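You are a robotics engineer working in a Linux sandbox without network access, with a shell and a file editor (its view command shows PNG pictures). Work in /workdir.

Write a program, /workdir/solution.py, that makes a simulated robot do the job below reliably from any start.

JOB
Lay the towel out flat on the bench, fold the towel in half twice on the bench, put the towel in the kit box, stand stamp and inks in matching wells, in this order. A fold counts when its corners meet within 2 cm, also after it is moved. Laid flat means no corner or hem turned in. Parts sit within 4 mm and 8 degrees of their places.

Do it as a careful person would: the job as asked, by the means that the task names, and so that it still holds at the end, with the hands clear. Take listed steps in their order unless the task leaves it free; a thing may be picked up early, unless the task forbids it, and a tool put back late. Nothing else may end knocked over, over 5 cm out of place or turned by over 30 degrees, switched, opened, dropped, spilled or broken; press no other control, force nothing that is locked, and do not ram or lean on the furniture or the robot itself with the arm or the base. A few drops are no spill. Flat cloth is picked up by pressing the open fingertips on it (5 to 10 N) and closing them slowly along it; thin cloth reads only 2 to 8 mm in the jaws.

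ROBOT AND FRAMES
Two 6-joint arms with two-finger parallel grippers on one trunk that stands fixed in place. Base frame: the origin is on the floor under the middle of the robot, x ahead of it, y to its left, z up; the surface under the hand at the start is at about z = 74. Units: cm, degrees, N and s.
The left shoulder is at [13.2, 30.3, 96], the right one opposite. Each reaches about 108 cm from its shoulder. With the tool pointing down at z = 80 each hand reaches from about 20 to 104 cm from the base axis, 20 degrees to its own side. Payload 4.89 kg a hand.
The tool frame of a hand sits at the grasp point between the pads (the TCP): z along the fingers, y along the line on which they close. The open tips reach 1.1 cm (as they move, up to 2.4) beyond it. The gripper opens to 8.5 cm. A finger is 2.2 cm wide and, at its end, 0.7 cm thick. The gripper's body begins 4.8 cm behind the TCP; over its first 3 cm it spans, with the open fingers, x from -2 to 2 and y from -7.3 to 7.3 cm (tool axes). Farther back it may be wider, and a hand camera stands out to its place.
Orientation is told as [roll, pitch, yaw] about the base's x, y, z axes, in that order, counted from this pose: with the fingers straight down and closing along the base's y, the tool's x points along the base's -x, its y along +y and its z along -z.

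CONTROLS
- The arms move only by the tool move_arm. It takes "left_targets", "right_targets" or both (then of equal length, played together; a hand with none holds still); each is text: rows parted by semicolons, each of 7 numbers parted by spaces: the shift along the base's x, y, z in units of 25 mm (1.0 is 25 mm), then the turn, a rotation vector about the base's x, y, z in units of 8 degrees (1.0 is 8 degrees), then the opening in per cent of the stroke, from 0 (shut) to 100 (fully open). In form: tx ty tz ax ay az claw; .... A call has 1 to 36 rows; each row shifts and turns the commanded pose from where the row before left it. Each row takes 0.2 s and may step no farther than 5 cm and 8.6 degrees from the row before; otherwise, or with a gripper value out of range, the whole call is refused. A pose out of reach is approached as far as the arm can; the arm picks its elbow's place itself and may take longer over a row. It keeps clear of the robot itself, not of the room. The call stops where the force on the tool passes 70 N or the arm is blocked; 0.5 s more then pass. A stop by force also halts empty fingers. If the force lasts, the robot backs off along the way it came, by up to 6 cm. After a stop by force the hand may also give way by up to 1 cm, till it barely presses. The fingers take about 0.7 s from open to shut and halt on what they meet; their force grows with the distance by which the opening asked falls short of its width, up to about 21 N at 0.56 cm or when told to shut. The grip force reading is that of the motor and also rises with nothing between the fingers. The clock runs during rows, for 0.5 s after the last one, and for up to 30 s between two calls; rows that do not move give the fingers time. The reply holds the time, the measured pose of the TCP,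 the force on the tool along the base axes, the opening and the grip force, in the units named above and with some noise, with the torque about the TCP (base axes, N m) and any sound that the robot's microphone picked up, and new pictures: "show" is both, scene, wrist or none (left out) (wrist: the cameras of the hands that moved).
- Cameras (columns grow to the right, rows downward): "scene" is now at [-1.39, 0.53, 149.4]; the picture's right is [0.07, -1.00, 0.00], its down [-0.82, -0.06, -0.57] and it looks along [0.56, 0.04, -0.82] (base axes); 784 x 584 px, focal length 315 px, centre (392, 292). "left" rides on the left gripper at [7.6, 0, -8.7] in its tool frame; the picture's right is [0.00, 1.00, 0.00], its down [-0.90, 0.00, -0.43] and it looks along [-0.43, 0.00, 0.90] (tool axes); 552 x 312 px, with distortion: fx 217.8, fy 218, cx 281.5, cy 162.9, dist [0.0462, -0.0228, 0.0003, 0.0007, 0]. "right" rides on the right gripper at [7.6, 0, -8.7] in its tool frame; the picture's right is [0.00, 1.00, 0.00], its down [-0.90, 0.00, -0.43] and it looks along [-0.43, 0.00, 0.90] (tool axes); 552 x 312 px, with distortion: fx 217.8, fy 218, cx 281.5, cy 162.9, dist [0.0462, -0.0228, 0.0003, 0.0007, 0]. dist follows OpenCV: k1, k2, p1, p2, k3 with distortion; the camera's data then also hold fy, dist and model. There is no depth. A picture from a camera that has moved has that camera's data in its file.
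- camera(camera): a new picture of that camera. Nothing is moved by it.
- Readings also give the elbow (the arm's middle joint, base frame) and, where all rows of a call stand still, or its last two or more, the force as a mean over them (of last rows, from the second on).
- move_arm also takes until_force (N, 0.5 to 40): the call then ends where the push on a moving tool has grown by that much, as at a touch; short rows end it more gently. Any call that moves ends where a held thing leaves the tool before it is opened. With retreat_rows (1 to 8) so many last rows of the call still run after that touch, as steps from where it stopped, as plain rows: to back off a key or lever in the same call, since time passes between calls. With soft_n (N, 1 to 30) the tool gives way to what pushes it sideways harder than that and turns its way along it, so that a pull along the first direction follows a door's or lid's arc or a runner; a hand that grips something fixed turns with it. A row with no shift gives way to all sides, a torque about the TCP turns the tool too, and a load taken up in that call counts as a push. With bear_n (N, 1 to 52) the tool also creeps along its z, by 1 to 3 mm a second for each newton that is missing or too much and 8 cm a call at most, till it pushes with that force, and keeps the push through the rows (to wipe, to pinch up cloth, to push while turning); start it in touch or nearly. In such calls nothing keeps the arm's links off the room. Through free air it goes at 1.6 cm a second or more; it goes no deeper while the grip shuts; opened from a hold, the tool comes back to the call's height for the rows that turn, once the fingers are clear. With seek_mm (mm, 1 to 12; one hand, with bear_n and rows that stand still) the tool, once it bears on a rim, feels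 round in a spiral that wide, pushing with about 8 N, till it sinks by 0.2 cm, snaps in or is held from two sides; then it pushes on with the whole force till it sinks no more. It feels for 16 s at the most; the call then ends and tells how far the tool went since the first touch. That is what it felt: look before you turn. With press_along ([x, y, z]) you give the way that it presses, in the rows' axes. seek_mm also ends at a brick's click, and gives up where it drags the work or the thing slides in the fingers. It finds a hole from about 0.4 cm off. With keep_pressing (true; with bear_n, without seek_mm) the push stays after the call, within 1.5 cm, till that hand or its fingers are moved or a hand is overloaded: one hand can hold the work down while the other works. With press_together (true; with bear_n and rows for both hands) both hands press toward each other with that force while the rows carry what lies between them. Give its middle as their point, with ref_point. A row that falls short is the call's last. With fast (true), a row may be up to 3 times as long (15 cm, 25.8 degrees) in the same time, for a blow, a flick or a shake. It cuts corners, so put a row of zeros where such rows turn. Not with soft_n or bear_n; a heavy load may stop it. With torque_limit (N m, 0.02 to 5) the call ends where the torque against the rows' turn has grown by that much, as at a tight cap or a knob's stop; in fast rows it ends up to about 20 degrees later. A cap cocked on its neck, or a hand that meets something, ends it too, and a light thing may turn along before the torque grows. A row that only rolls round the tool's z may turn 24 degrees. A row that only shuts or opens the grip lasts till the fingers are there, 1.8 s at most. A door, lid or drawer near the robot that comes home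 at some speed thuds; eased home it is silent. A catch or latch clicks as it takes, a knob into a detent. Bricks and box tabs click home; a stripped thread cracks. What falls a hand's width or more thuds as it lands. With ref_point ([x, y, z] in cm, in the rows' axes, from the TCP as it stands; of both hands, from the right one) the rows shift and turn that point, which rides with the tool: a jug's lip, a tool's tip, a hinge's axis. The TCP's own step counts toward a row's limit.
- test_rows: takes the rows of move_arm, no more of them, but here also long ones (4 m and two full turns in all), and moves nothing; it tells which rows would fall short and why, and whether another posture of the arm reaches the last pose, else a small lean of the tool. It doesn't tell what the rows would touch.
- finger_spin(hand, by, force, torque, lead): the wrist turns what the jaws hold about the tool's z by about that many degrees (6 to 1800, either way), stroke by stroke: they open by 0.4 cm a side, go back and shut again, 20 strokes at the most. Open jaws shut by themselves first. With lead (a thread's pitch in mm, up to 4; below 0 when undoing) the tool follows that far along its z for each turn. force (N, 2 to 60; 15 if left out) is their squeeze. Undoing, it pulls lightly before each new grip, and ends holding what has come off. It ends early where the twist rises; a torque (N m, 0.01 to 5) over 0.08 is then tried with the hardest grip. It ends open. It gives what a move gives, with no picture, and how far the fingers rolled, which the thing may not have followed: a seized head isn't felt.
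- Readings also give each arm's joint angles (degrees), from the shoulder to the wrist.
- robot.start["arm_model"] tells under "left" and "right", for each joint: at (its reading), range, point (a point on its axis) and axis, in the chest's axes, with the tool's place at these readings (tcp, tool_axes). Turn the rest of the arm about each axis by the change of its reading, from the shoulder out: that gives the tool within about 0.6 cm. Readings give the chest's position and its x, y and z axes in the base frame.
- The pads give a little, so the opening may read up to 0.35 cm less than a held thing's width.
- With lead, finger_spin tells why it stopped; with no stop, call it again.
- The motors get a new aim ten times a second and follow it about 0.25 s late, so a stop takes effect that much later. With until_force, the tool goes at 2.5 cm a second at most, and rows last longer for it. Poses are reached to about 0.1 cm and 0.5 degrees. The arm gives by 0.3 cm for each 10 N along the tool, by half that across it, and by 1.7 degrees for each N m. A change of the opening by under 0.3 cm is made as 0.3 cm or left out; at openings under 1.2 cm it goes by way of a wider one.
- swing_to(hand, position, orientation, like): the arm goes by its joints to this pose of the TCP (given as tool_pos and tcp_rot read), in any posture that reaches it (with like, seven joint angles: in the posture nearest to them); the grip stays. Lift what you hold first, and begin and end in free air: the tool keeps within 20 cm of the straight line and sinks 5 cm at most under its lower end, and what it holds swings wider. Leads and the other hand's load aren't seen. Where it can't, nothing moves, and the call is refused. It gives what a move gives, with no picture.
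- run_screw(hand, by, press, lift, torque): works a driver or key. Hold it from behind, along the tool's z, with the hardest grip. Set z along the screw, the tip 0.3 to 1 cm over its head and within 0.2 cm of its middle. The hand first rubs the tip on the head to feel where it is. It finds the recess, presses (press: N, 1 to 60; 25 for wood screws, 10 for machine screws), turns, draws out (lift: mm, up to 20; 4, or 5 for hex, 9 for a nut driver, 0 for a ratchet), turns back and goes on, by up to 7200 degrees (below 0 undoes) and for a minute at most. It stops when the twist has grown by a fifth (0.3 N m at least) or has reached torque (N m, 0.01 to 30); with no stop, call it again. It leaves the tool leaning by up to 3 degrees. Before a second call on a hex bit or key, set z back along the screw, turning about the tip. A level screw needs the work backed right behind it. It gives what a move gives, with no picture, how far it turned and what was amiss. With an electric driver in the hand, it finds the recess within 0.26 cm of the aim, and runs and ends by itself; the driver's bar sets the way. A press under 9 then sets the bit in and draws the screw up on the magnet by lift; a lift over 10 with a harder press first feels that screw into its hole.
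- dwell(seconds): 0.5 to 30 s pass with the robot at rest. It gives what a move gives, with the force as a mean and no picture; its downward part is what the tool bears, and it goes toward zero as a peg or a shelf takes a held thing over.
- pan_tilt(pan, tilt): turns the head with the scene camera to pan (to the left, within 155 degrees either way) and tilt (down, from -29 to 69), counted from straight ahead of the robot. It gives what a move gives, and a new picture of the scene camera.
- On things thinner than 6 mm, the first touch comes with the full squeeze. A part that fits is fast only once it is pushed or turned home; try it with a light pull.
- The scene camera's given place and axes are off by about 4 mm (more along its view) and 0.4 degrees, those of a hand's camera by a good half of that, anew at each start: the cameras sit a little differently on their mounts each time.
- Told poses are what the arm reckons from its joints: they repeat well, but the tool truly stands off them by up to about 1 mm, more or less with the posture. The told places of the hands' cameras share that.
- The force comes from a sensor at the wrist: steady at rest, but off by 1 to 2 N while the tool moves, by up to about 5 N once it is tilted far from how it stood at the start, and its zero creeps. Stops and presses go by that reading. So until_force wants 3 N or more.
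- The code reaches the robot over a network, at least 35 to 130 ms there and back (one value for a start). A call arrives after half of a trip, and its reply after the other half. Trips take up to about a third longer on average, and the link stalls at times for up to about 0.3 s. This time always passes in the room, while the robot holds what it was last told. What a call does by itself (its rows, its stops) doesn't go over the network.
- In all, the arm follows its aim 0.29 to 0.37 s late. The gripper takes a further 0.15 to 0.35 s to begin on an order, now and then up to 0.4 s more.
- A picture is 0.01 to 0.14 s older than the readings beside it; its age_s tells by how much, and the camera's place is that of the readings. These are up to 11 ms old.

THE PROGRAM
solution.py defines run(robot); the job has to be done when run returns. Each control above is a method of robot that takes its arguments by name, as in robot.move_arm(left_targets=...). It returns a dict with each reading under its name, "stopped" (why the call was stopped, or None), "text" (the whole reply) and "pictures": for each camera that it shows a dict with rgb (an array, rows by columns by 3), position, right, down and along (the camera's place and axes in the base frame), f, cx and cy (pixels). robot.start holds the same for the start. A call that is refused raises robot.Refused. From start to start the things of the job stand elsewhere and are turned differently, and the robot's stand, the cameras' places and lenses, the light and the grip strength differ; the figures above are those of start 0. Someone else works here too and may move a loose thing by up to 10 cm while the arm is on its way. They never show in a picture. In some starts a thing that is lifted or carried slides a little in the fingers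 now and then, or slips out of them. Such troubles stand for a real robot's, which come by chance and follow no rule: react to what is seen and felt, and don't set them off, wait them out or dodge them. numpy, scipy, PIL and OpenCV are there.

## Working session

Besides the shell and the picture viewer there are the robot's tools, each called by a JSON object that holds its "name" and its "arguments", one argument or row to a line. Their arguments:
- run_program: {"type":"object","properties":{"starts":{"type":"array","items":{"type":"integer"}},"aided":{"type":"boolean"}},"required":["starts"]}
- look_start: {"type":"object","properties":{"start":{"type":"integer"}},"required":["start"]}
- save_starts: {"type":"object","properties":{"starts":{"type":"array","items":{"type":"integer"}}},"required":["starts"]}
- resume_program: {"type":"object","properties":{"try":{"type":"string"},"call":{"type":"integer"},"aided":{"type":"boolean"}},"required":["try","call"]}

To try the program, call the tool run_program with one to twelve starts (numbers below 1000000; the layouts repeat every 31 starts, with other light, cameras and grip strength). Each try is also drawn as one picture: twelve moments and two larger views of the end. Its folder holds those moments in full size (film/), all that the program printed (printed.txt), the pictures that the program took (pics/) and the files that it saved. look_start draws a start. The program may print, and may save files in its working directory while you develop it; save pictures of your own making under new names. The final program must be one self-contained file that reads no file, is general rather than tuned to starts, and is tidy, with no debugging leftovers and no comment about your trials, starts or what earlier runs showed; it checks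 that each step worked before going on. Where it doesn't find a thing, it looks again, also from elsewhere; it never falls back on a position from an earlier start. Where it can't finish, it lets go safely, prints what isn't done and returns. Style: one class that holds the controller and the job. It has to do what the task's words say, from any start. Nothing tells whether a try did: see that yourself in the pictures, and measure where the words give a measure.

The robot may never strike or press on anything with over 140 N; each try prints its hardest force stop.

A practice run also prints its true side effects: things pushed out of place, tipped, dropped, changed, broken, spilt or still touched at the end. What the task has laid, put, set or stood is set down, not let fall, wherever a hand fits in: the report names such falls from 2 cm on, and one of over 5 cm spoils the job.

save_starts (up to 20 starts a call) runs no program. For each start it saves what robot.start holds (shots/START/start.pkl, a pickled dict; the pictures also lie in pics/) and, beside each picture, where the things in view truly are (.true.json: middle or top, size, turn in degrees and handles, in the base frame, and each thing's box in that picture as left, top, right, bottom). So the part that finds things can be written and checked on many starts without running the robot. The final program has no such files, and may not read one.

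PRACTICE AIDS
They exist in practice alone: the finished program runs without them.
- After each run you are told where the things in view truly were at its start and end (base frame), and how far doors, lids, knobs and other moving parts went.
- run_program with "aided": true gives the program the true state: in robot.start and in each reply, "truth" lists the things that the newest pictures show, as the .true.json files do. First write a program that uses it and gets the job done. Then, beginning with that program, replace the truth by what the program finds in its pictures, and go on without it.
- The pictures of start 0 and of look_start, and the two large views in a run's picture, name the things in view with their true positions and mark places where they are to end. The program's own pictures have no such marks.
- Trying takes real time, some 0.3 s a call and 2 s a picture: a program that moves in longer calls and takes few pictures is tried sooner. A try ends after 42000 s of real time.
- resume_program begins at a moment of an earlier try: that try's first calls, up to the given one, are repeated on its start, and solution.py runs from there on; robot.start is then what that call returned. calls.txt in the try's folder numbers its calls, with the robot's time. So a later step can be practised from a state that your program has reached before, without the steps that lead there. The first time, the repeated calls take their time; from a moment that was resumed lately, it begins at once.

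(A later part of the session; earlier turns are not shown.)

```bash
cd /workdir && grep -H '>> GAP' runs/0[3-7]*/log.txt | sed -E 's#runs/##; s#/log.txt:>> GAP##; s/_start/:/; s/ \[.*//' | awk '{k=$1; $1=""; a[k]=a[k] " |" $0} END{for(k in a) print k a[k]}' | sort | sed -E 's#03/12 ##g; s#01/23#,#g; s#02/13#,#g' | cut -c1-170 | head -90
```

```text
030:1 | f1.pin 151 32.0 32.1 | f1.rel 154 32.0 33.8 | f1.pin 161 31.8 31.1 | f1.rel 165 1.8 1.0 | f2.see 179 0.9 0.3
030:11 | f1.pin 134 32.8 32.1 | f1.rel 137 34.1 33.2 | f1.pin 146 30.7 31.1 | f1.rel 150 2.2 1.1 | f2.see 162 1.1 1.6
030:16 | f1.pin 113 32.7 32.2 | f1.rel 116 32.7 32.2 | f1.pin 123 30.7 31.9 | f1.rel 127 4.9 5.0 | f2.see 139 2.1 5.5
030:22 | f1.pin 133 32.3 31.9
030:5 | f1.pin 139 31.9 32.3 | f1.rel 142 31.9 33.6 | f1.pin 149 31.8 31.1 | f1.rel 153 3.0 1.4 | f2.see 168 2.0 1.3 | f1.pin 261 32.0 32.7 | f1.rel 264 32.8 32.7 | f1.pi
030:8 | f1.pin 163 32.5 33.5 | f1.rel 166 32.5 33.5 | f1.pin 173 32.3 30.6 | f1.rel 177 9.3 5.7 | f2.see 191 8.3 4.9
031:1 | f1.pin 147 32.0 32.5 | f1.rel 157 1.4 2.4 | f1.out 163 0.9 1.5 | f1.aside 169 0.9 1.5 | f2.see 174 0.9 1.5 | f2.pin 179 2.4 1.5 | f2.rel 186 1.3 1.4 , 1.2 2.4 , 1
031:11 | f1.pin 285 32.1 32.0 | f1.rel 293 2.2 2.0 | f1.out 299 0.9 1.0 | f1.aside 305 0.9 1.0 | f2.see 310 0.9 1.0 | f2.pin 316 1.1 1.0 | f2.see 322 0.7 1.0 | f2.pin 328
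031:16 | f1.pin 305 32.6 32.4 | f1.rel 313 2.3 1.5 | f1.out 319 2.5 1.3 | f1.aside 325 2.5 1.3 | f2.see 329 2.5 1.3 | f2.pin 334 3.1 1.3 | f2.see 339 3.3 1.3 | f2.pin 344
031:2 | f1.pin 86 31.9 32.0 | f1.pin 241 32.3 32.7 | f1.rel 249 3.6 1.4 | f1.out 255 3.0 1.1 | f1.aside 261 3.0 1.1 | f2.see 265 3.0 1.1 | f2.pin 271 3.8 1.1 | f2.see 279
031:22 | f1.pin 143 32.1 31.9 | f1.rel 151 2.1 1.1 | f1.out 156 0.6 1.1 | f1.aside 162 0.3 0.4 | f2.see 166 0.3 0.4 | f2.pin 172 0.3 0.6 | f2.see 178 0.3 0.5 | f2.pin 184
031:5 | f1.pin 91 31.4 31.6 | f1.rel 99 1.2 3.0 | f1.out 105 1.2 2.2 | f1.aside 111 1.3 8.4 | f2.see 116 1.5 2.6
031:8 | f1.pin 128 31.7 32.4 | f1.rel 136 2.3 1.6 | f1.out 142 1.2 1.3 | f1.aside 148 1.3 1.3 | f2.see 153 1.3 1.3 | f2.pin 158 3.1 1.3 | f2.rel 165 1.8 1.2 , 1.5 2.3 , 0
034:0 | f1.pin 154 30.8 32.7
034:16 | f1.pin 88 32.5 32.4 | f1.hold 93 3.0 2.5 | f1.rel 99 2.2 2.4 | f1.iron 107 1.1 1.2 | f2.see 109 1.1 1.2 | f2.pin 115 1.1 0.9 | f2.hold 118 2.4 0.9 , 9.0 8.7 , 8.
034:17 | f1.pin 448 32.9 32.2 | f1.hold 453 4.0 2.7 | f1.rel 459 4.3 4.4 | f1.iron 467 4.7 4.2 | f2.see 469 4.7 4.2 | f2.pin 475 4.8 4.3 | f2.hold 478 4.9 6.4 , 0.6 6.3 ,
034:22 | f1.pin 66 31.8 31.7 | f1.hold 71 2.8 3.3 | f1.rel 77 1.3 1.8 | f1.iron 85 1.9 1.4 | f2.see 87 1.9 1.4 | f2.pin 93 0.8 1.5 | f2.hold 96 21.1 1.2 , 2.8 23.9 , 3.6 
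034:29 | f1.pin 482 31.1 31.2 | f1.hold 487 1.1 3.2 | f1.rel 493 0.6 3.5 | f1.iron 501 0.6 2.1 | f2.see 503 0.6 2.1 | f2.pin 509 0.6 2.8 | f2.hold 512 0.6 6.0 , 4.9 7.3 ,
034:4 | f1.pin 283 31.4 33.4 | f1.hold 284 31.4 33.4 | f1.rel 289 31.4 33.4 | f1.pin 296 31.4 31.3 | f1.hold 301 4.7 2.2 | f1.rel 307 5.0 1.9 | f1.iron 315 4.2 1.8 | f2.s
034:7 | f1.pin 268 32.2 31.0 | f1.hold 273 2.7 0.6 | f1.rel 279 2.8 0.3 | f1.iron 287 2.0 0.6 | f2.see 292 2.0 0.6 | f2.pin 297 3.3 0.6 | f2.hold 300 2.2 0.6 , 0.8 3.3 , 
034:9 | f1.pin 178 31.1 31.8 | f1.hold 183 4.1 3.0 | f1.rel 189 3.7 2.0 | f1.iron 197 2.5 1.7 | f2.see 202 2.5 1.7 | f2.pin 207 2.4 1.8 | f2.hold 210 5.0 1.8 , 4.8 5.7 , 
038:0 | f1.pin 301 32.4 32.7 | f1.hold 306 2.3 2.1 | f1.rel 312 3.1 1.4 | f1.see 314 3.1 1.4 | f1.br 319 3.3 3.5 | f2.see 321 3.3 3.5 | f2.pin 327 2.3 3.4 | f2.hold 330 2
038:1 | f1.pin 149 31.5 31.3 | f1.hold 155 3.3 1.4 | f1.rel 161 2.8 1.0 | f1.see 163 2.8 1.0 | f1.br 168 1.4 0.9 | f2.see 170 1.4 0.9 | f2.pin 176 1.4 2.2 | f2.hold 179 1
038:17 | f1.pin 83 32.1 32.9 | f1.pin 146 32.3 32.8 | f1.pin 214 32.4 31.8 | f1.hold 219 3.4 2.7 | f1.rel 225 2.0 2.6 | f1.see 227 2.0 2.6 | f1.br 232 0.9 2.0 | f2.see 23
038:22 | f1.pin 108 32.5 32.6 | f1.hold 113 3.8 2.1 | f1.rel 119 1.9 0.4 | f1.see 123 1.9 0.4 | f1.br 128 1.9 0.5 | f2.see 130 1.9 0.5 | f2.pin 135 2.8 0.5 | f2.hold 139 
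038:29 | f1.pin 189 30.7 31.1 | f1.hold 195 2.8 2.2 | f1.rel 201 5.6 3.3 | f1.see 205 5.6 3.3 | f1.br 210 6.4 3.1 | f2.see 212 6.4 3.1 | f2.pin 217 6.3 3.6 | f2.hold 221 
038:4 | f1.pin 121 32.5 31.3 | f1.hold 126 3.8 1.6 | f1.rel 132 5.7 1.2 | f1.see 134 5.7 1.2 | f1.br 139 5.8 2.1 | f2.see 143 5.8 2.1 | f2.pin 149 4.8 3.1 | f2.hold 152 4
038:9 | f1.pin 102 32.0 30.9 | f1.hold 107 1.5 2.9 | f1.rel 113 2.9 2.1 | f1.see 115 2.9 2.1 | f1.br 120 3.0 2.0 | f2.see 124 3.0 2.0 | f2.pin 130 3.3 2.0 | f2.hold 133 3
039:12 | f1.pin 120 31.0 31.6
039:16 | f1.pin 145 31.2 31.1
039:26 | f1.pin 165 32.1 30.1 | f1.hold 166 32.1 30.1 | f1.rel 170 33.8 30.1 | f1.pin 177 30.9 30.2
039:29 | f1.pin 122 30.6 31.4
039:4 | f1.pin 153 30.9 32.6
039:9 | f1.pin 148 32.0 31.3
040:0 | f1.pin 117 32.2 31.7 | f1.hold 125 3.0 2.6 | f1.rel 129 1.5 3.2 | f1.br 136 1.3 3.5 | f2.see 140 1.3 3.5 | f2.pin 146 1.4 3.5 | f2.hold 149 16.4 3.5 , 24.4 7.5 , 
040:1 | f1.pin 94 31.8 31.3 | f1.hold 102 0.9 3.8 | f1.rel 106 1.6 2.9 | f1.br 113 1.6 3.5 | f2.see 118 1.6 3.5 | f2.pin 123 1.6 3.4 | f2.hold 126 1.9 3.4 , 7.3 6.8 , 7.4
040:12 | f1.pin 110 31.7 31.6 | f1.hold 118 3.6 1.8 | f1.rel 122 1.6 2.0 | f1.br 129 0.8 3.0 | f2.see 134 0.8 3.0 | f2.pin 139 0.8 4.8 | f2.hold 142 0.8 6.1 , 7.7 4.9 , 4
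040:16 | f1.pin 132 31.6 31.2 | f1.hold 140 3.0 2.3 | f1.rel 144 6.3 5.5 | f1.br 151 6.3 5.7 | f2.see 155 6.3 5.7 | f2.pin 160 7.0 5.8 | f2.hold 164 6.5 5.7 , 5.9 10.8 , 
040:22 | f1.pin 120 32.6 31.0 | f1.hold 121 32.6 31.0 | f1.rel 125 33.6 31.0 | f1.pin 132 32.0 30.9 | f1.hold 140 3.3 3.1 | f1.rel 144 4.7 4.3 | f1.br 151 4.7 4.1 | f2.se
040:26 | f1.pin 133 31.6 32.1 | f1.hold 141 2.8 3.0 | f1.rel 145 0.7 1.0 | f1.br 152 0.7 1.0 | f2.see 157 0.7 1.0 | f2.pin 162 0.7 1.1 | f2.hold 165 0.7 1.5 , 5.7 7.1 , 6
040:3 | f1.pin 119 32.4 32.1 | f1.hold 127 3.2 3.3 | f1.rel 131 1.1 2.4 | f1.br 138 1.0 1.6 | f2.see 143 1.0 1.6 | f2.pin 148 1.0 1.5 | f2.hold 151 1.0 1.2 , 4.3 5.6 , 4.
040:7 | f1.pin 102 31.7 31.9 | f1.hold 110 3.0 2.9 | f1.rel 114 1.6 0.5 | f1.br 121 1.4 3.1 | f2.see 126 1.4 3.1 | f2.pin 131 1.4 2.3 | f2.hold 134 1.4 3.1 , 7.2 7.1 , 8.
040:9 | f1.pin 184 31.6 31.9
041:0 | f1.pin 64 34.1 33.7 | f1.hold 70 13.6 4.1 | f1.rel 74 13.5 7.5 | f1.see 78 13.5 7.5 | f1.br 85 13.1 8.3 | f1.see 89 13.1 8.3
041:1 | f1.pin 90 33.5 32.6 | f1.hold 96 10.3 12.6 | f1.rel 100 10.2 11.5 | f1.see 105 10.2 11.5 | f1.br 112 9.2 10.5 | f1.see 117 9.3 10.5 | drag-4.3 119 9.3 11.2 | drag
041:12 | f1.pin 104 34.0 33.3 | f1.hold 110 6.9 9.4 | f1.rel 114 2.1 9.7 | f1.see 119 2.1 9.7 | f1.br 126 2.2 10.0 | f1.see 131 2.2 10.0 | drag-4.3 133 2.3 9.9 | drag4.3 
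041:16 | f1.pin 77 32.7 33.6 | f1.hold 83 4.8 10.1 | f1.rel 87 7.0 0.6 | f1.see 91 7.0 0.6 | f1.br 98 7.0 0.6 | f1.see 102 7.0 0.6
041:17 | f1.pin 152 30.1 30.3 | f1.hold 158 5.9 7.7 | f1.rel 162 2.3 4.3 | f1.see 167 2.3 4.3 | f1.br 174 2.4 4.3 | f1.see 182 2.4 4.3 | drag-4.3 184 2.5 4.3 | drag4.3 18
041:22 | f1.pin 73 32.5 31.9 | f1.hold 79 5.8 6.1 | f1.rel 83 0.3 3.1 | f1.see 85 0.3 3.1 | f1.br 92 0.4 3.1 | f1.see 96 0.4 3.1 | drag-4.3 98 0.3 3.1 | drag4.3 99 0.3 2.
041:26 | f1.pin 160 33.5 32.7 | f1.hold 166 11.7 12.3 | f1.rel 170 8.2 11.7 | f1.see 175 8.2 11.7 | f1.br 182 8.2 11.7 | f1.see 187 8.2 11.7 | drag-4.3 189 8.0 12.2 | dra
041:29 | f1.pin 90 32.7 33.8 | f1.hold 96 10.2 2.8 | f1.rel 100 10.1 7.1 | f1.see 104 10.1 7.1 | f1.br 111 9.6 6.9 | f1.see 115 9.6 6.9 | drag-4.3 117 9.8 6.9 | drag4.3 1
041:4 | f1.pin 132 30.2 31.8 | f1.hold 138 5.5 4.8 | f1.rel 142 7.8 1.2 | f1.see 147 7.8 1.2 | f1.br 154 7.3 1.2 | f1.see 159 7.3 1.2 | drag-4.3 161 7.3 1.1 | drag4.3 162
041:9 | f1.pin 75 34.2 33.2 | f1.hold 81 12.9 12.1 | f1.rel 85 12.9 12.2 | f1.see 90 12.9 12.2 | f1.br 97 12.1 12.3 | f1.see 102 12.1 12.3 | drag-4.3 104 13.3 12.5 | drag
043:12 | f1.pin 117 31.7 32.6 | f1.hold 128 3.2 3.1 | f1.rel 132 0.3 2.3 | f1.br 139 0.2 1.3 | f1.br 143 0.2 1.3 | f1.see 145 0.2 1.3 | f2.see 153 0.2 1.3 | f2.pin 158 0.
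043:17 | f1.pin 125 32.3 32.2 | f1.hold 136 3.9 4.0 | f1.rel 140 2.5 2.3 | f1.br 147 2.4 1.8 | f1.br 151 2.4 2.0 | f1.see 156 2.4 2.0 | f2.see 164 2.4 2.0 | f2.pin 170 5.
043:3 | f1.pin 108 31.9 31.4 | f1.hold 119 3.9 3.2 | f1.rel 123 2.6 0.3 | f1.br 130 1.8 0.3 | f1.br 134 1.7 0.4 | f1.see 139 1.7 0.4 | f2.see 150 1.7 0.4 | f2.pin 155 1.8
043:7 | f1.pin 108 32.2 31.2 | f1.hold 119 3.4 3.0 | f1.rel 123 2.5 0.9 | f1.br 130 1.7 0.7 | f1.br 134 1.5 0.8 | f1.see 139 1.5 0.8 | f2.see 147 1.5 0.8 | f2.pin 152 1.5
044:0 | f1.pin 100 32.5 32.4 | f1.hold 111 1.5 2.5 | f1.rel 115 0.2 2.1 | f1.br 122 0.2 1.4 | f1.see 126 0.2 1.4 | f2.see 134 0.2 1.4 | f2.pin 140 0.4 1.3 | f2.hold 143 1
044:12 | f1.pin 210 32.0 32.3 | f1.hold 211 32.0 32.3 | f1.rel 215 32.0 33.6 | f1.pin 222 31.8 32.0 | f1.hold 233 2.6 3.3 | f1.rel 237 1.6 0.8 | f1.br 244 1.2 0.5 | f1.se
044:16 | f1.pin 136 32.5 32.6 | f1.hold 137 32.5 32.6 | f1.rel 141 32.5 32.6 | f1.pin 148 30.3 32.6 | f1.hold 159 2.2 1.7 | f1.rel 163 2.0 1.5 | f1.br 170 2.0 1.3 | f1.se
044:22 | f1.pin 115 33.5 31.1 | f1.hold 116 33.5 31.1 | f1.rel 120 33.5 31.1 | f1.pin 127 30.9 30.9 | f1.hold 138 3.3 2.2 | f1.rel 142 1.1 0.2 | f1.br 149 1.0 0.2 | f1.se
044:3 | f1.pin 305 31.9 33.5 | f1.hold 306 31.9 33.5 | f1.rel 310 31.9 33.5 | f1.pin 317 31.9 31.0 | f1.hold 328 2.7 3.7 | f1.rel 332 1.8 1.5 | f1.br 338 1.8 1.5 | f1.see
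044:7 | f1.pin 149 32.0 32.3 | f1.hold 150 32.0 32.3 | f1.rel 154 33.3 32.3 | f1.pin 161 31.4 32.1 | f1.hold 172 3.1 2.6 | f1.rel 176 1.2 1.9 | f1.br 183 1.2 1.9 | f1.see
045:0 | f1.pin 203 33.2 31.8 | f1.hold 204 33.2 31.8 | f1.rel 208 33.2 31.8 | f1.pin 215 30.9 31.8 | f1.top 219 20.1 21.8 | f1.top 220 20.1 21.8 | f1.top 222 18.3 21.4 | 
045:1 | f1.pin 240 31.9 31.2 | f1.top 244 19.9 21.2 | f1.top 245 19.9 21.2 | f1.top 247 18.8 21.2 | f1.top 248 18.8 21.2 | f1.hold 251 2.4 4.3 | f1.rel 255 0.9 1.0 | f2.s
045:12 | f1.pin 114 32.2 32.1 | f1.top 118 20.1 19.3 | f1.top 119 20.1 19.3 | f1.top 121 20.5 19.3 | f1.top 122 20.5 19.3 | f1.hold 125 2.9 2.8 | f1.rel 129 0.7 0.3 | f2.
045:16 | f1.pin 100 31.5 32.8 | f1.top 104 20.2 20.6 | f1.top 105 20.2 20.5 | f1.top 107 19.0 20.3 | f1.top 108 19.0 20.3 | f1.hold 111 2.9 2.7 | f1.rel 115 1.5 1.4 | f2.
045:22 | f1.pin 120 33.0 32.1 | f1.hold 121 33.0 32.1 | f1.rel 125 33.0 33.0 | f1.pin 132 32.7 31.3 | f1.top 136 22.3 22.4 | f1.top 137 22.3 22.4 | f1.top 139 19.8 21.0 |
045:26 | f1.pin 183 29.0 32.0 | f1.hold 184 29.0 32.0 | f1.rel 188 29.0 33.5 | f1.pin 195 29.0 32.4 | f1.top 199 20.2 20.3 | f1.top 200 20.2 20.3 | f1.top 202 20.8 20.0 |
045:29 | f1.pin 149 32.5 31.5 | f1.hold 150 32.6 31.5 | f1.rel 154 33.9 31.5 | f1.pin 161 32.6 31.5 | f1.top 165 21.4 20.8 | f1.top 166 21.4 20.8 | f1.top 168 20.9 19.0 |
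045:9 | f1.pin 73 32.4 32.5 | f1.top 77 22.1 22.0 | f1.top 78 22.1 22.0 | f1.top 80 20.7 19.9 | f1.top 81 20.7 19.9 | f1.hold 84 3.7 2.7 | f1.rel 88 1.7 1.0 | f1.br 93 0.
046:0 | f1.pin 98 32.7 32.5 | f1.top 102 20.7 20.5 | f1.top 103 20.7 20.5 | f1.top 105 18.8 19.5 | f1.top 106 18.8 19.5 | f1.hold 109 2.3 3.1 | f1.rel 115 2.2 3.0 | f1.br
046:1 | f1.pin 81 33.8 32.5 | f1.hold 82 33.8 32.5 | f1.rel 87 33.9 32.5 | f1.pin 94 33.7 32.5 | f1.pin 160 32.4 32.2 | f1.hold 161 32.4 32.2 | f1.rel 166 32.4 33.5 | f1.
046:12 | f1.pin 136 32.1 32.1 | f1.hold 137 32.1 32.1 | f1.rel 142 32.1 33.3 | f1.pin 149 32.1 31.4 | f1.top 153 21.7 21.0 | f1.top 154 21.7 21.0 | f1.top 156 20.6 20.4 |
046:16 | f1.pin 101 33.2 32.7 | f1.hold 102 33.2 32.7 | f1.rel 107 33.2 32.7 | f1.pin 114 31.0 32.7 | f1.top 118 22.0 21.1 | f1.top 119 21.9 21.1 | f1.top 121 19.7 19.9 |
046:17 | f1.pin 208 32.4 31.8 | f1.top 212 22.6 21.9 | f1.top 213 22.6 21.9 | f1.top 215 22.4 18.5 | f1.top 216 22.5 18.5
046:22 | f1.pin 222 32.2 32.1 | f1.top 226 20.8 19.9 | f1.top 227 20.8 19.9 | f1.top 229 20.3 19.4 | f1.top 230 20.3 19.5 | f1.hold 233 3.4 2.3 | f1.rel 239 2.7 1.7 | f2.
046:29 | f1.pin 133 33.9 32.3 | f1.hold 134 33.9 32.3 | f1.rel 139 34.0 32.3 | f1.pin 146 31.1 32.3 | f1.top 150 20.4 20.6 | f1.top 151 20.4 20.6 | f1.top 153 18.7 19.9 |
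046:3 | f1.pin 188 31.6 31.9 | f1.top 192 19.5 20.3 | f1.top 193 19.5 20.3 | f1.top 195 19.7 20.3 | f1.top 196 19.7 20.3 | f1.hold 199 2.4 3.4 | f1.rel 205 1.9 1.7 | f2.s
046:9 | f1.pin 134 32.1 32.6
047:12 | f2.see 2 0.8 0.6 | f2.shv 10 0.8 0.5 | f2.jut 10 0.8 0.5 | f2.cl 15 0.8 2.7 | f2.top 18 0.8 7.3 | f2.hold 21 0.8 10.1 , 9.2 2.6 , 3.1 8.8 | f2.rel 26 0.7 10.2 , 
048:12 | f2.see 2 0.8 0.6 | f2.shv 10 0.8 0.5 | f2.jut 10 0.8 0.5 | f2.cl 15 0.8 1.1 | f2.top 18 0.8 1.8 | f2.hold 21 0.7 2.1 , 9.9 9.3 , 9.8 9.5 | f2.rel 26 0.7 2.2 , 2.
049:0 | f1.pin 201 32.4 31.9 | f1.top 205 20.9 21.7 | f1.top 206 20.9 21.7 | f1.top 208 20.2 20.3 | f1.top 209 20.2 20.3 | f1.hold 212 2.7 3.1 | f1.rel 218 1.3 0.7 | f1.b
049:1 | f1.pin 210 32.6 31.4 | f1.top 214 21.1 19.4 | f1.top 215 21.1 19.4 | f1.top 217 20.9 19.0 | f1.top 218 20.9 19.0 | f1.hold 221 3.2 1.8 | f1.rel 227 0.4 1.5 | f1.b
049:12 | f1.pin 170 32.3 32.5 | f1.top 174 22.0 21.3 | f1.top 175 22.0 21.3 | f1.top 177 20.6 20.2 | f1.top 178 20.6 20.1 | f1.hold 181 3.0 3.5 | f1.rel 187 0.3 1.9 | f1.
049:16 | f1.pin 100 33.3 33.0 | f1.hold 101 33.3 33.0 | f1.rel 106 33.3 33.0 | f1.pin 113 31.2 32.8 | f1.top 117 19.3 21.0 | f1.top 118 19.3 21.0 | f1.top 120 18.9 21.0 |
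049:22 | f1.pin 190 30.6 30.1 | f1.top 194 19.1 19.9 | f1.top 195 19.1 19.9 | f1.top 197 19.1 18.2 | f1.top 198 19.1 18.2 | f1.hold 201 2.9 1.2 | f1.rel 207 2.0 1.8 | f1.
049:26 | f1.pin 96 32.2 31.9 | f1.top 100 20.1 20.6 | f1.top 101 20.1 20.6 | f1.top 103 19.8 19.3 | f1.top 104 19.8 19.3 | f1.hold 107 2.3 3.5 | f1.rel 113 0.4 2.0 | f1.b
049:29 | f1.pin 93 31.6 32.2 | f1.top 97 21.7 21.2 | f1.top 98 21.7 21.2 | f1.top 100 18.7 19.7 | f1.top 101 18.7 19.7 | f1.hold 104 1.7 3.1 | f1.rel 110 0.4 1.6 | f1.br 
049:3 | f1.pin 143 31.9 32.5 | f1.top 147 21.0 21.6 | f1.top 148 21.0 21.6 | f1.top 150 19.2 19.7 | f1.top 151 19.2 19.7 | f1.hold 154 1.9 2.5 | f1.rel 160 1.4 1.3 | f1.b
```

```bash
cd /workdir && for r in $(seq -w 36 103); do d=$(ls -d runs/${r}_* 2>/dev/null| head -1); [ -f $d/log.txt ] && echo "$r $(ls -d runs/${r}_* | wc -l) $(cat runs/${r}_*/log.txt | grep -oE '\b(fold_[a-z]*|box_towel|turn_over|pinch_[a-z]*|take_[a-z]*|lay_over|flip[a-z_]*)\b' | sort -u | tr '\n' ' ')"; done | awk '{r=$1; n=$2; $1="";$2=""; if($0!=p) printf "\n%s:", $0; printf " %s(%s)", r, n; p=$0}'; ls runs/049_*/ | head -30 | tr '\n' ' '
```

```text
 : 036(1) 037(1)
  box_towel fold_crosswise fold_lengthwise take_edge: 038(12)
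  fold_lengthwise: 039(12)
  box_towel fold_crosswise fold_lengthwise take_edge: 040(12)
 : 041(12) 042(12)
  box_towel fold_crosswise fold_lengthwise take_edge: 043(12) 044(12)
  box_towel fold_crosswise fold_lengthwise take_end turn_over: 045(12)
  box_towel fold_crosswise fold_lengthwise take_crease turn_over: 046(12)
  box_towel fold_crosswise take_crease turn_over: 047(1) 048(1)
  box_towel fold_crosswise fold_lengthwise take_crease turn_over: 049(12)
 : 050(1) 051(1) 052(1)
  pinch_ridge: 053(1)
  box_towel pinch_ridge: 054(1)
  pinch_ridge: 055(1) 056(1)
  box_towel pinch_ridge: 057(1)
 : 058(1) 059(1) 060(1) 061(1) 062(1)
  box_towel pinch_ridge: 063(1)
 : 064(1)
  box_towel pinch_ridge: 065(1)
  box_towel pinch_edge pinch_ridge pinch_ruck: 066(1) 067(1)
  pinch_ridge pinch_ruck: 068(1)
  box_towel pinch_edge pinch_ridge pinch_ruck: 069(1) 070(1) 071(1) 072(12)
 : 073(1) 074(1)
  box_towel pinch_edge pinch_ridge pinch_ruck: 075(12)
 : 076(1) 077(1) 078(1) 079(1)
  box_towel fold_across fold_lengthwise pinch_ridge pinch_ruck: 080(12)
 : 081(1) 082(1) 083(1) 084(1) 085(1) 086(1) 087(1)
  pinch_ridge: 088(1) 089(1) 090(1)
  box_towel fold_across pinch_crease pinch_ridge pinch_ruck: 091(1) 092(1)
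  pinch_ridge: 093(1) 094(1) 095(1) 096(1) 097(1) 098(1)
  pinch_ridge pinch_ruck: 099(1) 100(1)
  pinch_ridge: 101(1) 102(1) 103(1)runs/049_start0/: calls.txt ctx009.pkl ctx025.pkl ctx043.pkl ctx052.pkl ctx071.pkl ctx085.pkl ctx091.pkl ctx097.pkl ctx113.pkl ctx133.pkl ctx156.pkl ctx164.pkl ctx177.pkl ctx189.pkl ctx225.pkl ctx238.pkl ctx264.pkl ctx273.pkl ctx293.pkl film film.png log.txt pics printed.txt solution.py states.pkl v011.png v029.png 
```

```bash
cd /workdir && python3 - <<'E'
import glob,re
for r in('031','034','038','043','044','045','046','049'):
    o=[]
    for f in sorted(glob.glob(f'runs/{r}_*/log.txt')):
        L=[l for l in open(f) if '>> GAP' in l and '01/23' in l]
        g=lambda l:max(map(float,re.findall(r' (\d+\.\d)(?= )',l.split('[')[0])))
        f2=[g(l) for l in L if l.split()[2].startswith('f2')]; bx=[g(l) for l in L if not l.split()[2].startswith('f')]
        if f2: o.append('%.1f'%f2[-1]+('>%.1f'%bx[-1] if bx else ''))
    print(r,*o)
E
grep -h 'f2.start\|f2.pin\|f2.see' runs/133_start{100,108,95,120,122}/log.txt | sed -E 's/^>> K//; s/ z .*\| top [0-9.]*//; s/  +/ /g'
```

```text
031 2.6>4.9 11.9>11.9 5.8>6.0 2.7>4.2
034 1.9>1.7 4.7>4.7 26.9>26.9 1.5>2.3 5.8>5.8 2.6>2.5 3.1>5.7
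038 4.8>4.8 3.6>5.1 2.7>2.7 1.6>1.5 7.2>7.0 5.9>9.0 2.8>6.6
043 1.8>2.4 10.3>4.0 1.4>2.3 2.0>2.9
044 25.9>25.9 1.7>2.5 2.9>4.0 3.6>3.5 2.9>3.5 1.5>2.9
045 26.7>26.7 3.6>18.6 2.8>4.9 21.5>24.2 4.3>23.4 2.6>21.9
046 2.9>3.3 1.1>3.5 1.5>0.8 2.6>2.6 3.1>2.6 3.4>3.1 2.1>3.2
049 6.0>3.5 3.5>2.9 10.8>9.0 25.6>25.6 4.8>3.1 22.5>22.5 4.9 5.1>14.4 6.1>4.7 22.2>22.2 8.7>8.6
 f2.start 131 len -0.8 0.2 -0.2 0.3 out 0.2 0.1 -0.1 -0.0 at 23.8 16.7 w 8.5 8.5
 f2.pin 153 len -1.1 -0.2 0.2 0.3 out 0.7 0.8 -0.8 -0.5 at 18.0 17.9 w 1.12 0.53
 f2.see 160 len -2.5 -0.8 0.8 1.0 out 1.8 1.4 -1.4 -1.8 at 19.0 16.8 w 8.5 5.0
 f2.start 167 len -0.2 -0.2 0.2 0.2 out -0.4 -0.1 0.1 -0.1 at 23.4 16.7 w 8.53 8.53
 f2.pin 189 len -1.1 0.8 -0.8 -0.9 out 0.0 -1.4 1.4 1.1 at 17.9 17.5 w 0.43 0.64
 f2.see 196 len -1.5 0.1 -0.1 -1.2 out 0.2 -1.5 1.5 2.3 at 18.5 16.0 w 8.53 4.96
 f2.start 137 len 0.3 -0.3 0.3 -0.8 out 0.1 0.2 -0.2 -0.4 at 23.7 16.9 w 8.51 8.49
 f2.pin 159 len 0.4 -0.2 0.2 -0.9 out -0.2 -0.0 0.0 -0.1 at 17.8 18.0 w 1.36 0.55
 f2.see 166 len -1.6 -1.3 1.3 0.7 out 1.3 0.9 -0.9 -1.2 at 17.4 18.5 w 8.51 4.99
 f2.start 90 len -0.2 0.6 -0.6 -0.1 out -0.1 -0.0 0.0 -0.1 at 23.7 16.9 w 8.53 8.53
 f2.pin 112 len -1.0 0.4 -0.4 -0.8 out -0.1 -0.2 0.2 0.8 at 18.3 17.2 w 0.52 0.4
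 f2.see 122 len -2.5 -0.1 0.1 -1.3 out 1.1 0.3 -0.3 0.9 at 18.1 17.3 w 8.48 5.0
 f2.start 237 len 0.4 -0.4 0.4 -0.3 out -0.1 -0.0 0.0 -0.2 at 23.5 17.8 w 8.53 8.53
 f2.pin 259 len 0.2 -0.4 0.4 -0.6 out 0.4 0.0 -0.0 0.5 at 17.1 18.8 w 0.35 0.55
 f2.see 266 len -1.8 -0.3 0.3 -1.4 out 2.0 -0.2 0.1 0.8 at 18.0 18.0 w 8.53 5.05
```

```bash
cd /workdir && python3 - <<'E'
import glob,re
seen=set()
for f in sorted(glob.glob('runs/*/solution.py')):
    s=open(f).read()
    for m in re.finditer(r'def ((?:pinch_|take_|fold_cross|clamp|pat|drag|jut|scoop_|side|edge)\w*)\(.*\n\s*"""(.*)',s):
        k=(m[1],m[2][:40])
        if k not in seen: seen.add(k); print(f[5:8],m[1],m[2][:120].rstrip('"'))
E
cat tmp/r_pat.py | cut -c1-260 | tail -22
```

```text
003 path paths: hand -> list of (pos,rot,claw)
009 edge_slopes Softly normalised brightness gradients on a level plane, away from the pots.
030 edge_grip A grip on an edge of the folded towel; or None.
030 take_edge Pinch an edge.  If the jaws hold less than this, smooth it out again and give False.
030 fold_crosswise Fold the strip end over end.  Gives the heading of the new crease from the middle.
039 edges_of Outward way and distance of each edge of the wooden top, the far one first.
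039 scoop_at Feel the cloth's height, then go for each flap's free edge from ever nearer its crease.
039 scoop_path One pass: down behind the edge, a little way on, up with it, over, and down on it.
040 scoop_path One pass: down behind a flap's edge, a little way on, up with it, over, and down on it.
045 side_by_side Options that put a held end's middle at a point, leaning as nearly as wished; or None.
045 take_end Pinch an end.  If a hand hasn't got all its layers, let go again and give False.
046 jut_out Draw the strip straight on until its end juts over the bench's edge.  Gives the clasp.
046 take_crease Pinch the crease.  If the jaws get no firm hold, smooth it out again and give False.
053 pinch_ridge Press the open fingertips of both hands on the cloth and gather it up between them.
066 pinch_ridge Press the open fingertips on the cloth and gather it up between them.
066 pinch_edge Pin the folded towel with one finger, and sweep its crease up against it with the other.
066 pinch_ruck Pinch up both layers of a halved towel.
067 pinch_edge Sweep up the crease of the folded towel, then take it deeper so as to hold every layer.
071 pinch_edge Shut both hands on the standing crease of the folded towel.
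091 pinch_crease Pin all four layers down with one finger, and sweep the crease up to it with the other.
104 pinch_ruck Pinch up both layers of a halved towel; grip anew where they are not shut flat in the jaws.
124 pinch_ruck Gather both layers of a halved towel into a tall loop, and shut the jaws on its foot.
128 pinch_crease Raise the creased end of the folded towel like a flap, and shut the jaws on its foot.
        j.move({H:[j.raised(j.pose(H),7)]},step=2.5); K('free')
    def look():
        k=C().mean(0); j.travel({H:j.at(W(k[0]+3,k[1]-3),74+12,180)},over=80,opening=8.5); j.picture(H)
    def down(p,yaw,op):
        yaw=90+j.wrap(yaw-90,180); P=j.at(p,74,yaw); j.opening[H]=op; j.move({H:[j.shifted(j.pose(H),z=80),j.shifted(P,z=80),j.shifted(P,z=76-(op>3))]}); j.move({H:[j.shifted(P,z=72)]},step=.4,ease=1,until_force=3.5); return j.pose(H)
    def up(): j.move({H:[j.raised(j.pose(H),5)]})
    def slide(by,f=3): j.play({H:[j.shifted(j.pose(H),by)]},[max(3,int(np.linalg.norm(by)/.5))],bear_n=f)
    def pat_long(over=0.):
        k=C(); y0=k[:,1].max()+1.5; down(W(k[:,0].max()+1.2,y0),j.heading(hem)+90,0); slide((k[:,1].min()+.7-over-y0)*hem); K(' long'); slide(2*hem); up(); K('long')
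    def pat_short(over=0.):
        k=C(); x0=k[:,0].min()-1.5; down(W(x0,k[:,1].min()-1.2),j.heading(way)+90,0); slide((k[:,0].max()-.7+over-x0)*way); K(' short'); slide(-2*way); up(); K('short')
    def squeeze(h,to,lift=0):
        k=C(); m=(k[:,:2].max(0)+k[:,:2].min(0))/2; u=j.unit(m); p=m-(h-1.1)*u; out=u[0]*way+u[1]*hem
        down(W(*p),j.heading(out),8.0); j.stroke({H:0*way},to,4,(2,9,3)); K(' squeezed'); j.picture(H)
        if lift:
            P=j.pose(H); j.move({H:[j.shifted(j.raised(P,lift),-.15*lift*out)]},step=2); K(' lifted'); j.picture('scene'); j.move({H:[j.raised(P,.3)]},step=1.5); K(' lowered')
        j.stroke({H:0*way},7.5,2,(1,5,2)); up(); K('opened')
    def press(x,y,by=(0,0),f=10):
        down(W(x,y),90,0); slide(by[0]*way+by[1]*hem+1e-3,f); K(' pressed'); up(); K('press %s'%((x,y,by),))
    j.picture('scene'); K('start')
    exec(OPS,dict(globals(),**locals()))
    print(time.strftime('%T',time.gmtime(T0)),time.strftime('%T',time.gmtime()))
```

```bash
cd /workdir && python3 - <<'E'
import glob,re,pickle,numpy as np
def states(d):
    f=open(d+'/states.pkl','rb'); S={}
    try:
        while 1: n,c,s,t,m=pickle.load(f); S[n]=(s,t)
    except EOFError: return S
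F=lambda v:'(%4.1f %4.1f)'%tuple(v)
for r in('034','038','043','044','046'):
    for f in sorted(glob.glob(f'runs/{r}_*/log.txt')):
        L=[l.split() for l in open(f) if '>> GAP f2' in l]; i=[k for k,l in enumerate(L) if '01/23' in l]
        if not i: continue
        a=[l for l in L[:i[0]] if l[2]=='f2.see'][-1]; e=i[0]
        while e+1 in i: e+=1
        S=states(f[:-8]); A=np.array(S[int(a[3])][1]['towel']['own_corners'])[:,:2]; B=np.array(S[int(L[e][3])][1]['towel']['own_corners']); z=B[:,2]-74.1; B=B[:,:2]
        t=[0,3] if np.linalg.norm(A[0]-B[0])>np.linalg.norm(A[1]-B[1]) else [1,2]; b=[1,2] if t[0]==0 else [0,3]
        u=A[t].mean(0)-A[b].mean(0); u/=np.linalg.norm(u); M=np.array([u,[-u[1],u[0]]])
        if np.linalg.norm(B[t[0]]-B[t[1]])>8: continue
        w=[S[int(L[i[0]][3])][0][h+'_grip_width'] for h in('left','right')]
        print(r,f[14:-8].rjust(2),'Tpair',F(M@(A[t[0]]-A[t[1]])*[-1,1]),'d',F(M@(B[t[0]]-B[t[1]])-M@(A[t[0]]-A[t[1]])*[-1,1]),'T-B',F(M@(B[t].mean(0)-B[b].mean(0))),'z%.1f'%z.max(),*w)
E
awk '/def edge_grip/,/def box_towel/' runs/046_start0/solution.py | head -5; awk '/def fold_crosswise/,/def box_towel/' runs/046_start0/solution.py
```

```text
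034 16 Tpair (-0.0  0.9) d ( 1.7  0.8) T-B (-1.1  1.3) z0.7 8.48 0.32
034 17 Tpair (-0.6  4.0) d ( 0.7 -0.1) T-B (-1.0  0.3) z0.3 0.31 8.53
034 29 Tpair ( 0.7  1.0) d (-0.9 -0.5) T-B (-1.2 -0.1) z1.0 0.36 8.51
034  4 Tpair ( 0.9 -4.1) d ( 1.7 -1.1) T-B (-0.3  1.0) z0.8 0.32 8.52
034  7 Tpair ( 1.2 -1.4) d ( 0.9 -0.1) T-B (-1.0 -0.2) z0.4 0.35 8.5
034  9 Tpair ( 0.0 -1.6) d ( 2.0 -2.4) T-B (-0.2  2.1) z1.1 0.73 8.53
038  0 Tpair (-0.0 -3.3) d ( 1.0  0.4) T-B (-0.5  1.6) z0.7 8.51 0.4
038  1 Tpair (-0.1 -0.6) d (-1.5 -0.3) T-B ( 2.5 -0.3) z0.5 0.42 0.0
038 17 Tpair ( 0.0  0.2) d ( 1.4 -0.3) T-B ( 0.7 -0.9) z1.8 0.31 0.0
038 22 Tpair ( 0.9  1.7) d ( 0.0  0.1) T-B (-1.6 -0.7) z1.8 0.36 0.0
038 29 Tpair (-0.6 -2.1) d ( 1.4 -1.4) T-B (-0.7 -1.9) z1.2 8.51 0.4
038  4 Tpair (-0.1 -5.8) d (-1.6  0.3) T-B ( 0.1 -0.2) z1.0 0.28 0.0
038  9 Tpair (-0.3 -3.0) d (-0.5  0.4) T-B ( 0.1  0.3) z0.8 0.44 0.0
043 12 Tpair ( 0.5  0.7) d (-0.4 -0.8) T-B (-1.1  0.4) z1.3 0.27 8.53
043 17 Tpair ( 2.2 -0.6) d (-8.1  5.7) T-B ( 5.2 -2.7) z0.6 0.29 8.53
043  3 Tpair (-0.3 -0.1) d ( 0.2  0.6) T-B (-0.3 -0.3) z1.1 0.45 8.51
043  7 Tpair (-0.6  0.5) d ( 1.3  0.1) T-B ( 0.1 -0.4) z1.8 0.43 8.5
044 12 Tpair (-0.4  0.1) d ( 2.0 -0.2) T-B ( 0.3 -0.4) z1.6 0.35 8.53
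044 16 Tpair ( 0.7 -1.8) d (-2.3 -0.6) T-B (-0.6  0.3) z0.6 0.35 8.51
044 22 Tpair ( 0.4 -0.0) d (-2.8 -0.9) T-B ( 2.0  1.0) z0.3 0.36 8.51
044  3 Tpair (-0.2 -0.5) d ( 1.4  0.6) T-B (-1.2 -0.7) z1.0 0.28 8.48
044  7 Tpair ( 1.7 -0.8) d (-1.3  0.3) T-B ( 0.5  0.0) z1.2 0.27 8.5
046  0 Tpair (-0.3  2.0) d (-1.9 -0.2) T-B (-0.1  0.8) z0.8 0.23 8.48
046  1 Tpair (-0.2 -0.5) d ( 0.4 -0.1) T-B (-0.1 -0.3) z0.8 0.23 8.51
046 12 Tpair ( 0.3  0.0) d ( 0.5  0.6) T-B (-0.8  0.1) z0.8 0.27 8.53
046 16 Tpair (-0.8  0.6) d (-0.6 -1.0) T-B (-1.0  0.8) z2.0 0.29 8.51
046 22 Tpair ( 0.8  0.9) d (-1.8 -0.7) T-B ( 0.1  0.4) z2.8 0.25 8.48
046 29 Tpair ( 0.5  0.7) d (-1.8 -0.1) T-B (-1.4 -1.2) z1.2 0.32 8.51
046  3 Tpair ( 1.5 -0.9) d (-0.6  0.2) T-B (-0.2 -1.1) z1.3 0.25 8.51
    def fold_crosswise(self, tolerance):
        """Fold the strip end over end.  Gives the heading of the new crease from the middle.

        Both layers are taken by their faces, for which the end has to jut over the bench's edge.
        """
        for _ in range(4):
            shape = self.inspect(TOWEL_LONG, PAD_SHORT, tolerance)
            placing = self.placing(shape, self.heading(self.bench.left))
            picture = self.find_brink(self.clasp_place(placing))
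            if self.bench.brink - self.clasp_place(placing) @ self.bench.left < 12:
                break
            self.shove(self.plan_tow(placing))
        else:
            raise RuntimeError("the towel could not be drawn to the edge of the bench")
        clasp = self.jut_out(self.silhouette(shape.pictures + [picture], shape.centre, 40, 0.1) or shape)
        self.clasp_end(clasp)
        self.turn_over(clasp)
        return self.heading(clasp.out)

    def clasp_place(self, placing):
        """The point on the strip's end where the fingers are to take it."""
        out = self.toward(placing[2])
        return placing[:2] + PAD_LONG * out + (CLASP_WING - PAD_SHORT / 2) * self.leftward(out)

    def plan_tow(self, placing):
        """A shove that tows the strip by its end to a place near the edge where it can be clasped."""
        def towed(track):
            axle, route = track[0] - TOW_BAR * self.toward(placing[2]), []
            for point in track:
                way = self.unit(point - axle)
                axle = point - TOW_BAR * way
                route.append([*point - TOW_POINT * way, self.heading(way)])
            return np.array(route)[::3]

        def cost(route):
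            return (self.grazing(route, TOWEL_LONG) + abs(route[-1, 2] - self.heading(left))
                    + 0.1 * abs(np.diff(route[:, 2])).sum())

        left, back = self.bench.left, self.bench.back
        start, options = placing[:2] + TOW_POINT * self.toward(placing[2]), []
        way = (self.bench.brink - 5.0 - PAD_LONG + TOW_POINT - start @ left) * left
        for veer in np.linspace(-0.45, 0.1, 12) * np.linalg.norm(way):
            route = min((towed(start + np.outer(np.linspace(0, 1, 37), way)
                               + np.outer(np.interp(range(37), bends, (0, veer)), back))
                         for bends in combinations(range(0, 37, 6), 2)), key=cost)
            out = self.toward(route[-1, 2])
            clasp = self.plan_clasp(self.clasp_place(route[-1]) + 2 * back, out, TOWEL_LONG)
            if clasp:
                options.append((cost(route) + clasp.cost, route))
        for _, route in sorted(options, key=lambda option: option[0]):
            plan = self.plan_shove(route, (TOW_POINT,))
            if plan:
                return plan
        raise RuntimeError("the towel can't be towed to the edge of the bench")

    def plan_clasp(self, end, out, length):
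        """How the left hand can take a strip's end, once that is drawn out over the edge; or None."""
        clasps = [SimpleNamespace(out=out, yaw=self.heading(out) + turn, lean=lean, tilt=tilt, last_tilt=last,
                                  cost=(lean - tilt + 1.5 * last) / 3) for lean, tilt, last, turn
                  in product((0, 12, 22, 30, 37), (65, 52), (-45, -35, -22), (-90, 90))]
        for clasp in sorted(clasps, key=lambda clasp: clasp.cost):
            beyond = 0.6 + 1.1 * (np.sin(np.radians(clasp.lean)) + abs(out @ self.bench.back))
            clasp.point = end + (self.bench.brink + beyond - end @ self.bench.left) / (out @ self.bench.left) * out
            goal = clasp.point - (length - 2 * CLASP_DEPTH) * out
            poses = [self.under_end(clasp, 4.0, -3.2), self.under_end(clasp, 0, -3.2),
                     *self.turning_path(clasp, goal), self.tilted(clasp, goal - 5 * out, 2.4, clasp.last_tilt)]
            if len(self.manageable("left", poses, 1.6)) == len(poses):
                return clasp
        return None

    def tilted(self, clasp, point, height, tilt):
        """A pose of the clasping hand, its fingers tilted along the strip toward the far end."""
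        upright = self.at(point, BENCH_Z + height, clasp.yaw, -clasp.lean * self.leftward(clasp.out))
        tilting = self.turn_of(self.at(point, 0.0, 0.0, -tilt * clasp.out))
        return self.pose_of(upright[:3], tilting * self.turn_of(upright))

    def under_end(self, clasp, outward, height, opening=CLASP_OPENING):
        """The pose that has the lower fingertip so far out from where it clasps, and so high."""
        pose = self.tilted(clasp, clasp.point + outward * clasp.out, height, clasp.tilt)
        level, up = self.toward(clasp.tilt)
        pose[:3] += opening / 2 * np.append(-level * clasp.out, up) + self.shortening(opening) * self.fingers_of(pose)
        return pose

    def turning_path(self, clasp, goal):
        """Three poses up and three down, with the cloth always hanging plumb from the fingers."""
        half, middle, out = self.gap(clasp.point, goal) / 2, (clasp.point + goal) / 2, clasp.out
        return [self.tilted(clasp, *stop) for stop in (
            (clasp.point - 0.6 * out, 3.0, 0.8 * clasp.tilt), (clasp.point - 3.5 * out, 6.5, 0.5 * clasp.tilt),
            (middle, half + 1.4, 0), ((middle + goal) / 2, half / 2 + 2.4, 0.2 * clasp.last_tilt),
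            (goal + 3.1 * out, 6.5, 0.55 * clasp.last_tilt), (goal, 1.9, clasp.last_tilt))]

    def jut_out(self, shape):
        """Draw the strip straight on until its end juts over the bench's edge.  Gives the clasp."""
        placing, corners = self.placing(shape, self.heading(self.bench.left)), self.corners_of(shape)[FAR]
        out, lifted, lying = self.toward(placing[2]), corners["left"], corners["right"]
        end = lifted.point - CLASP_WING * lifted.ahead
        clasp = self.plan_clasp(end, out, self.gap(lifted.point, lying.point))
        way = clasp.point + CLASP_DEPTH * out - end if clasp else None
        plan = clasp and self.plan_shove(np.array([placing, self.shifted(placing, way)]), (TOW_POINT,))
        if not plan:
            raise RuntimeError("the end of the folded towel is out of reach")
        self.shove(plan)
        clasp.corner = self.changed(lying, point=lying.point + way)
        clasp.inset = (lifted.point + way - clasp.point) @ out * out + CLASP_WING * self.leftward(out)
        return clasp

    def clasp_end(self, clasp):
        """Bring one finger up under the jutting end, and shut the other down on it."""
        self.travel({"left": self.under_end(clasp, 4.0, -3.2)}, opening=CLASP_OPENING)
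        for outward in (0.0, 0.5, 1.0):
            if self.move({"left": [self.under_end(clasp, outward, height) for height in (-3.2, 0.2)]},
                         step=0.5, ease=1, until_force=5):
                break
        else:
            raise RuntimeError("the edge of the bench is in the finger's way")
        widths = np.linspace(CLASP_OPENING, 0.0, 9)
        rows = self.rows_along("left", np.array([self.under_end(clasp, 0, 0, width) for width in widths]))
        rows[:, 6] = 100 * widths[1:] / STROKE
        self.send({"left": rows})
        self.set_jaws(["left"], 0.0)

    def turn_over(self, clasp):
        """Lift the clasped end, see where the other end lies, and lay the one on the other."""
        corner, path = clasp.corner, self.turning_path(clasp, clasp.corner.point + clasp.inset)
        self.make_way("left", path)
        self.carry({"left": path[:3]}, step=2.0)
        point = self.sight(corner, [self.picture("left")])
        self.carry({"left": self.turning_path(clasp, point + clasp.inset)[3:]}, step=2.0)
        self.release({"left": -clasp.out}, draw=5.5)
        self.towel_near = point + PAD_LONG / 2 * clasp.out - PAD_SHORT / 2 * corner.ahead

    # ------------------------------------------------------------------ into the box

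    def box_towel(self, heading, tolerance):
```

```bash
cd /workdir && for f in $(grep -lE 'squeezed| long |short|pressed|drag' runs/0[5-9]*/printed.txt runs/1[0-2]*/printed.txt); do d=$(dirname $f); echo "== $d $(grep '^OPS=' $d/solution.py | tail -1 | cut -c1-170)"; grep -vE '^[0-9:]+ [0-9:]+$|Traceback' $f | sed -E 's/  +/ /g; s/, /,/g' | cut -c1-115 | tail -9; done | head -70
```

```text
== runs/081_start25 OPS='free();look();pat_long();pat_short();look();squeeze(1.2,2.4);look();press(-20.3,1.3);press(0,17);look();squeeze(2,0,8);look()'
opened 22 x -19.9 -20.4 -20.4 -20.8 y 18.1 16.7 17.7 18.2 z 0.0 0.2 0.0 1.0 gap 1.5/1.7 top 2.5 7.53
 pressed 27 x -19.9 -20.4 -20.6 -20.9 y 18.1 16.6 17.7 18.2 z 0.0 0.4 0.0 0.7 gap 1.6/1.7 top 2.1 0.0
press (-20.3,1.3,(0,0)) 28 x -19.9 -20.4 -20.6 -20.9 y 18.1 16.6 17.7 18.2 z 0.0 0.4 0.0 0.7 gap 1.6/1.7 top 2.1 0.
 pressed 31 x -19.9 -20.4 -20.6 -20.9 y 18.1 16.6 17.7 18.2 z 0.0 0.4 0.0 0.7 gap 1.6/1.7 top 2.1 0.0
press (0,17,(0,0)) 32 x -19.9 -20.4 -20.6 -20.9 y 18.1 16.6 17.7 18.2 z 0.0 0.4 0.0 0.7 gap 1.6/1.7 top 2.1 0.0
 squeezed 38 x -20.1 -19.5 -21.0 -21.0 y 18.0 16.9 18.0 17.8 z -0.1 0.4 1.3 2.5 gap 1.8/2.8 top 3.5 0.35
 lifted 40 x -19.1 -18.7 -20.0 -20.0 y 17.1 16.1 17.1 17.0 z 6.9 8.3 9.2 10.4 gap 1.6/3.6 top 11.2 0.35
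 lowered 42 x -19.9 -19.5 -21.0 -20.9 y 18.3 16.9 17.9 17.8 z 0.0 0.7 1.6 2.8 gap 1.7/3.0 top 4.6 0.35
opened 44 x -19.1 -19.5 -20.8 -21.7 y 19.9 18.4 18.9 18.6 z 0.0 0.8 0.3 0.5 gap 2.9/2.9 top 4.0 7.53
== runs/082_start25 OPS='free();squeeze(1.2,2.4);squeeze(1.2,2.4);squeeze(1.2,2.0);look();pat_long(.5);pat_short(.5);pat_long(.3);pat_short(.3);squeeze(1.2,2.4);look()'
long 27 x -19.9 -21.7 -21.6 -21.5 y 17.5 16.4 17.7 17.8 z 0.0 0.0 0.0 0.3 gap 2.1/2.1 top 2.3 0.0
 short 30 x -18.9 -18.8 -18.9 -19.0 y 17.6 16.3 17.5 17.8 z 0.0 0.0 0.2 0.6 gap 1.5/1.6 top 3.3 0.0
short 32 x -19.6 -20.7 -20.5 -21.3 y 17.8 16.1 17.5 17.8 z 0.0 0.0 0.0 0.6 gap 2.0/2.0 top 2.2 0.0
 long 35 x -19.6 -21.5 -21.6 -21.6 y 15.8 14.6 14.7 15.0 z 0.0 0.0 0.1 0.8 gap 2.3/2.3 top 3.9 0.0
long 37 x -19.5 -21.8 -21.8 -21.6 y 17.5 16.5 17.5 17.8 z 0.0 0.0 0.0 0.2 gap 2.5/2.5 top 2.3 0.0
 short 40 x -18.4 -18.5 -18.2 -18.2 y 17.5 16.4 17.5 17.7 z 0.0 0.0 0.3 1.0 gap 1.3/1.7 top 3.7 0.0
short 42 x -19.4 -20.8 -20.8 -20.8 y 17.8 16.7 17.8 18.1 z 0.0 0.0 0.0 0.1 gap 1.8/1.8 top 2.2 0.0
 squeezed 45 x -19.4 -20.5 -20.5 -20.4 y 17.8 16.7 17.9 18.2 z 0.0 0.0 0.0 0.3 gap 1.6/1.6 top 2.2 6.47
opened 48 x -19.6 -20.0 -19.5 -20.7 y 17.7 16.6 17.6 18.1 z 0.0 0.0 0.1 0.7 gap 1.7/1.8 top 2.2 7.56
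```

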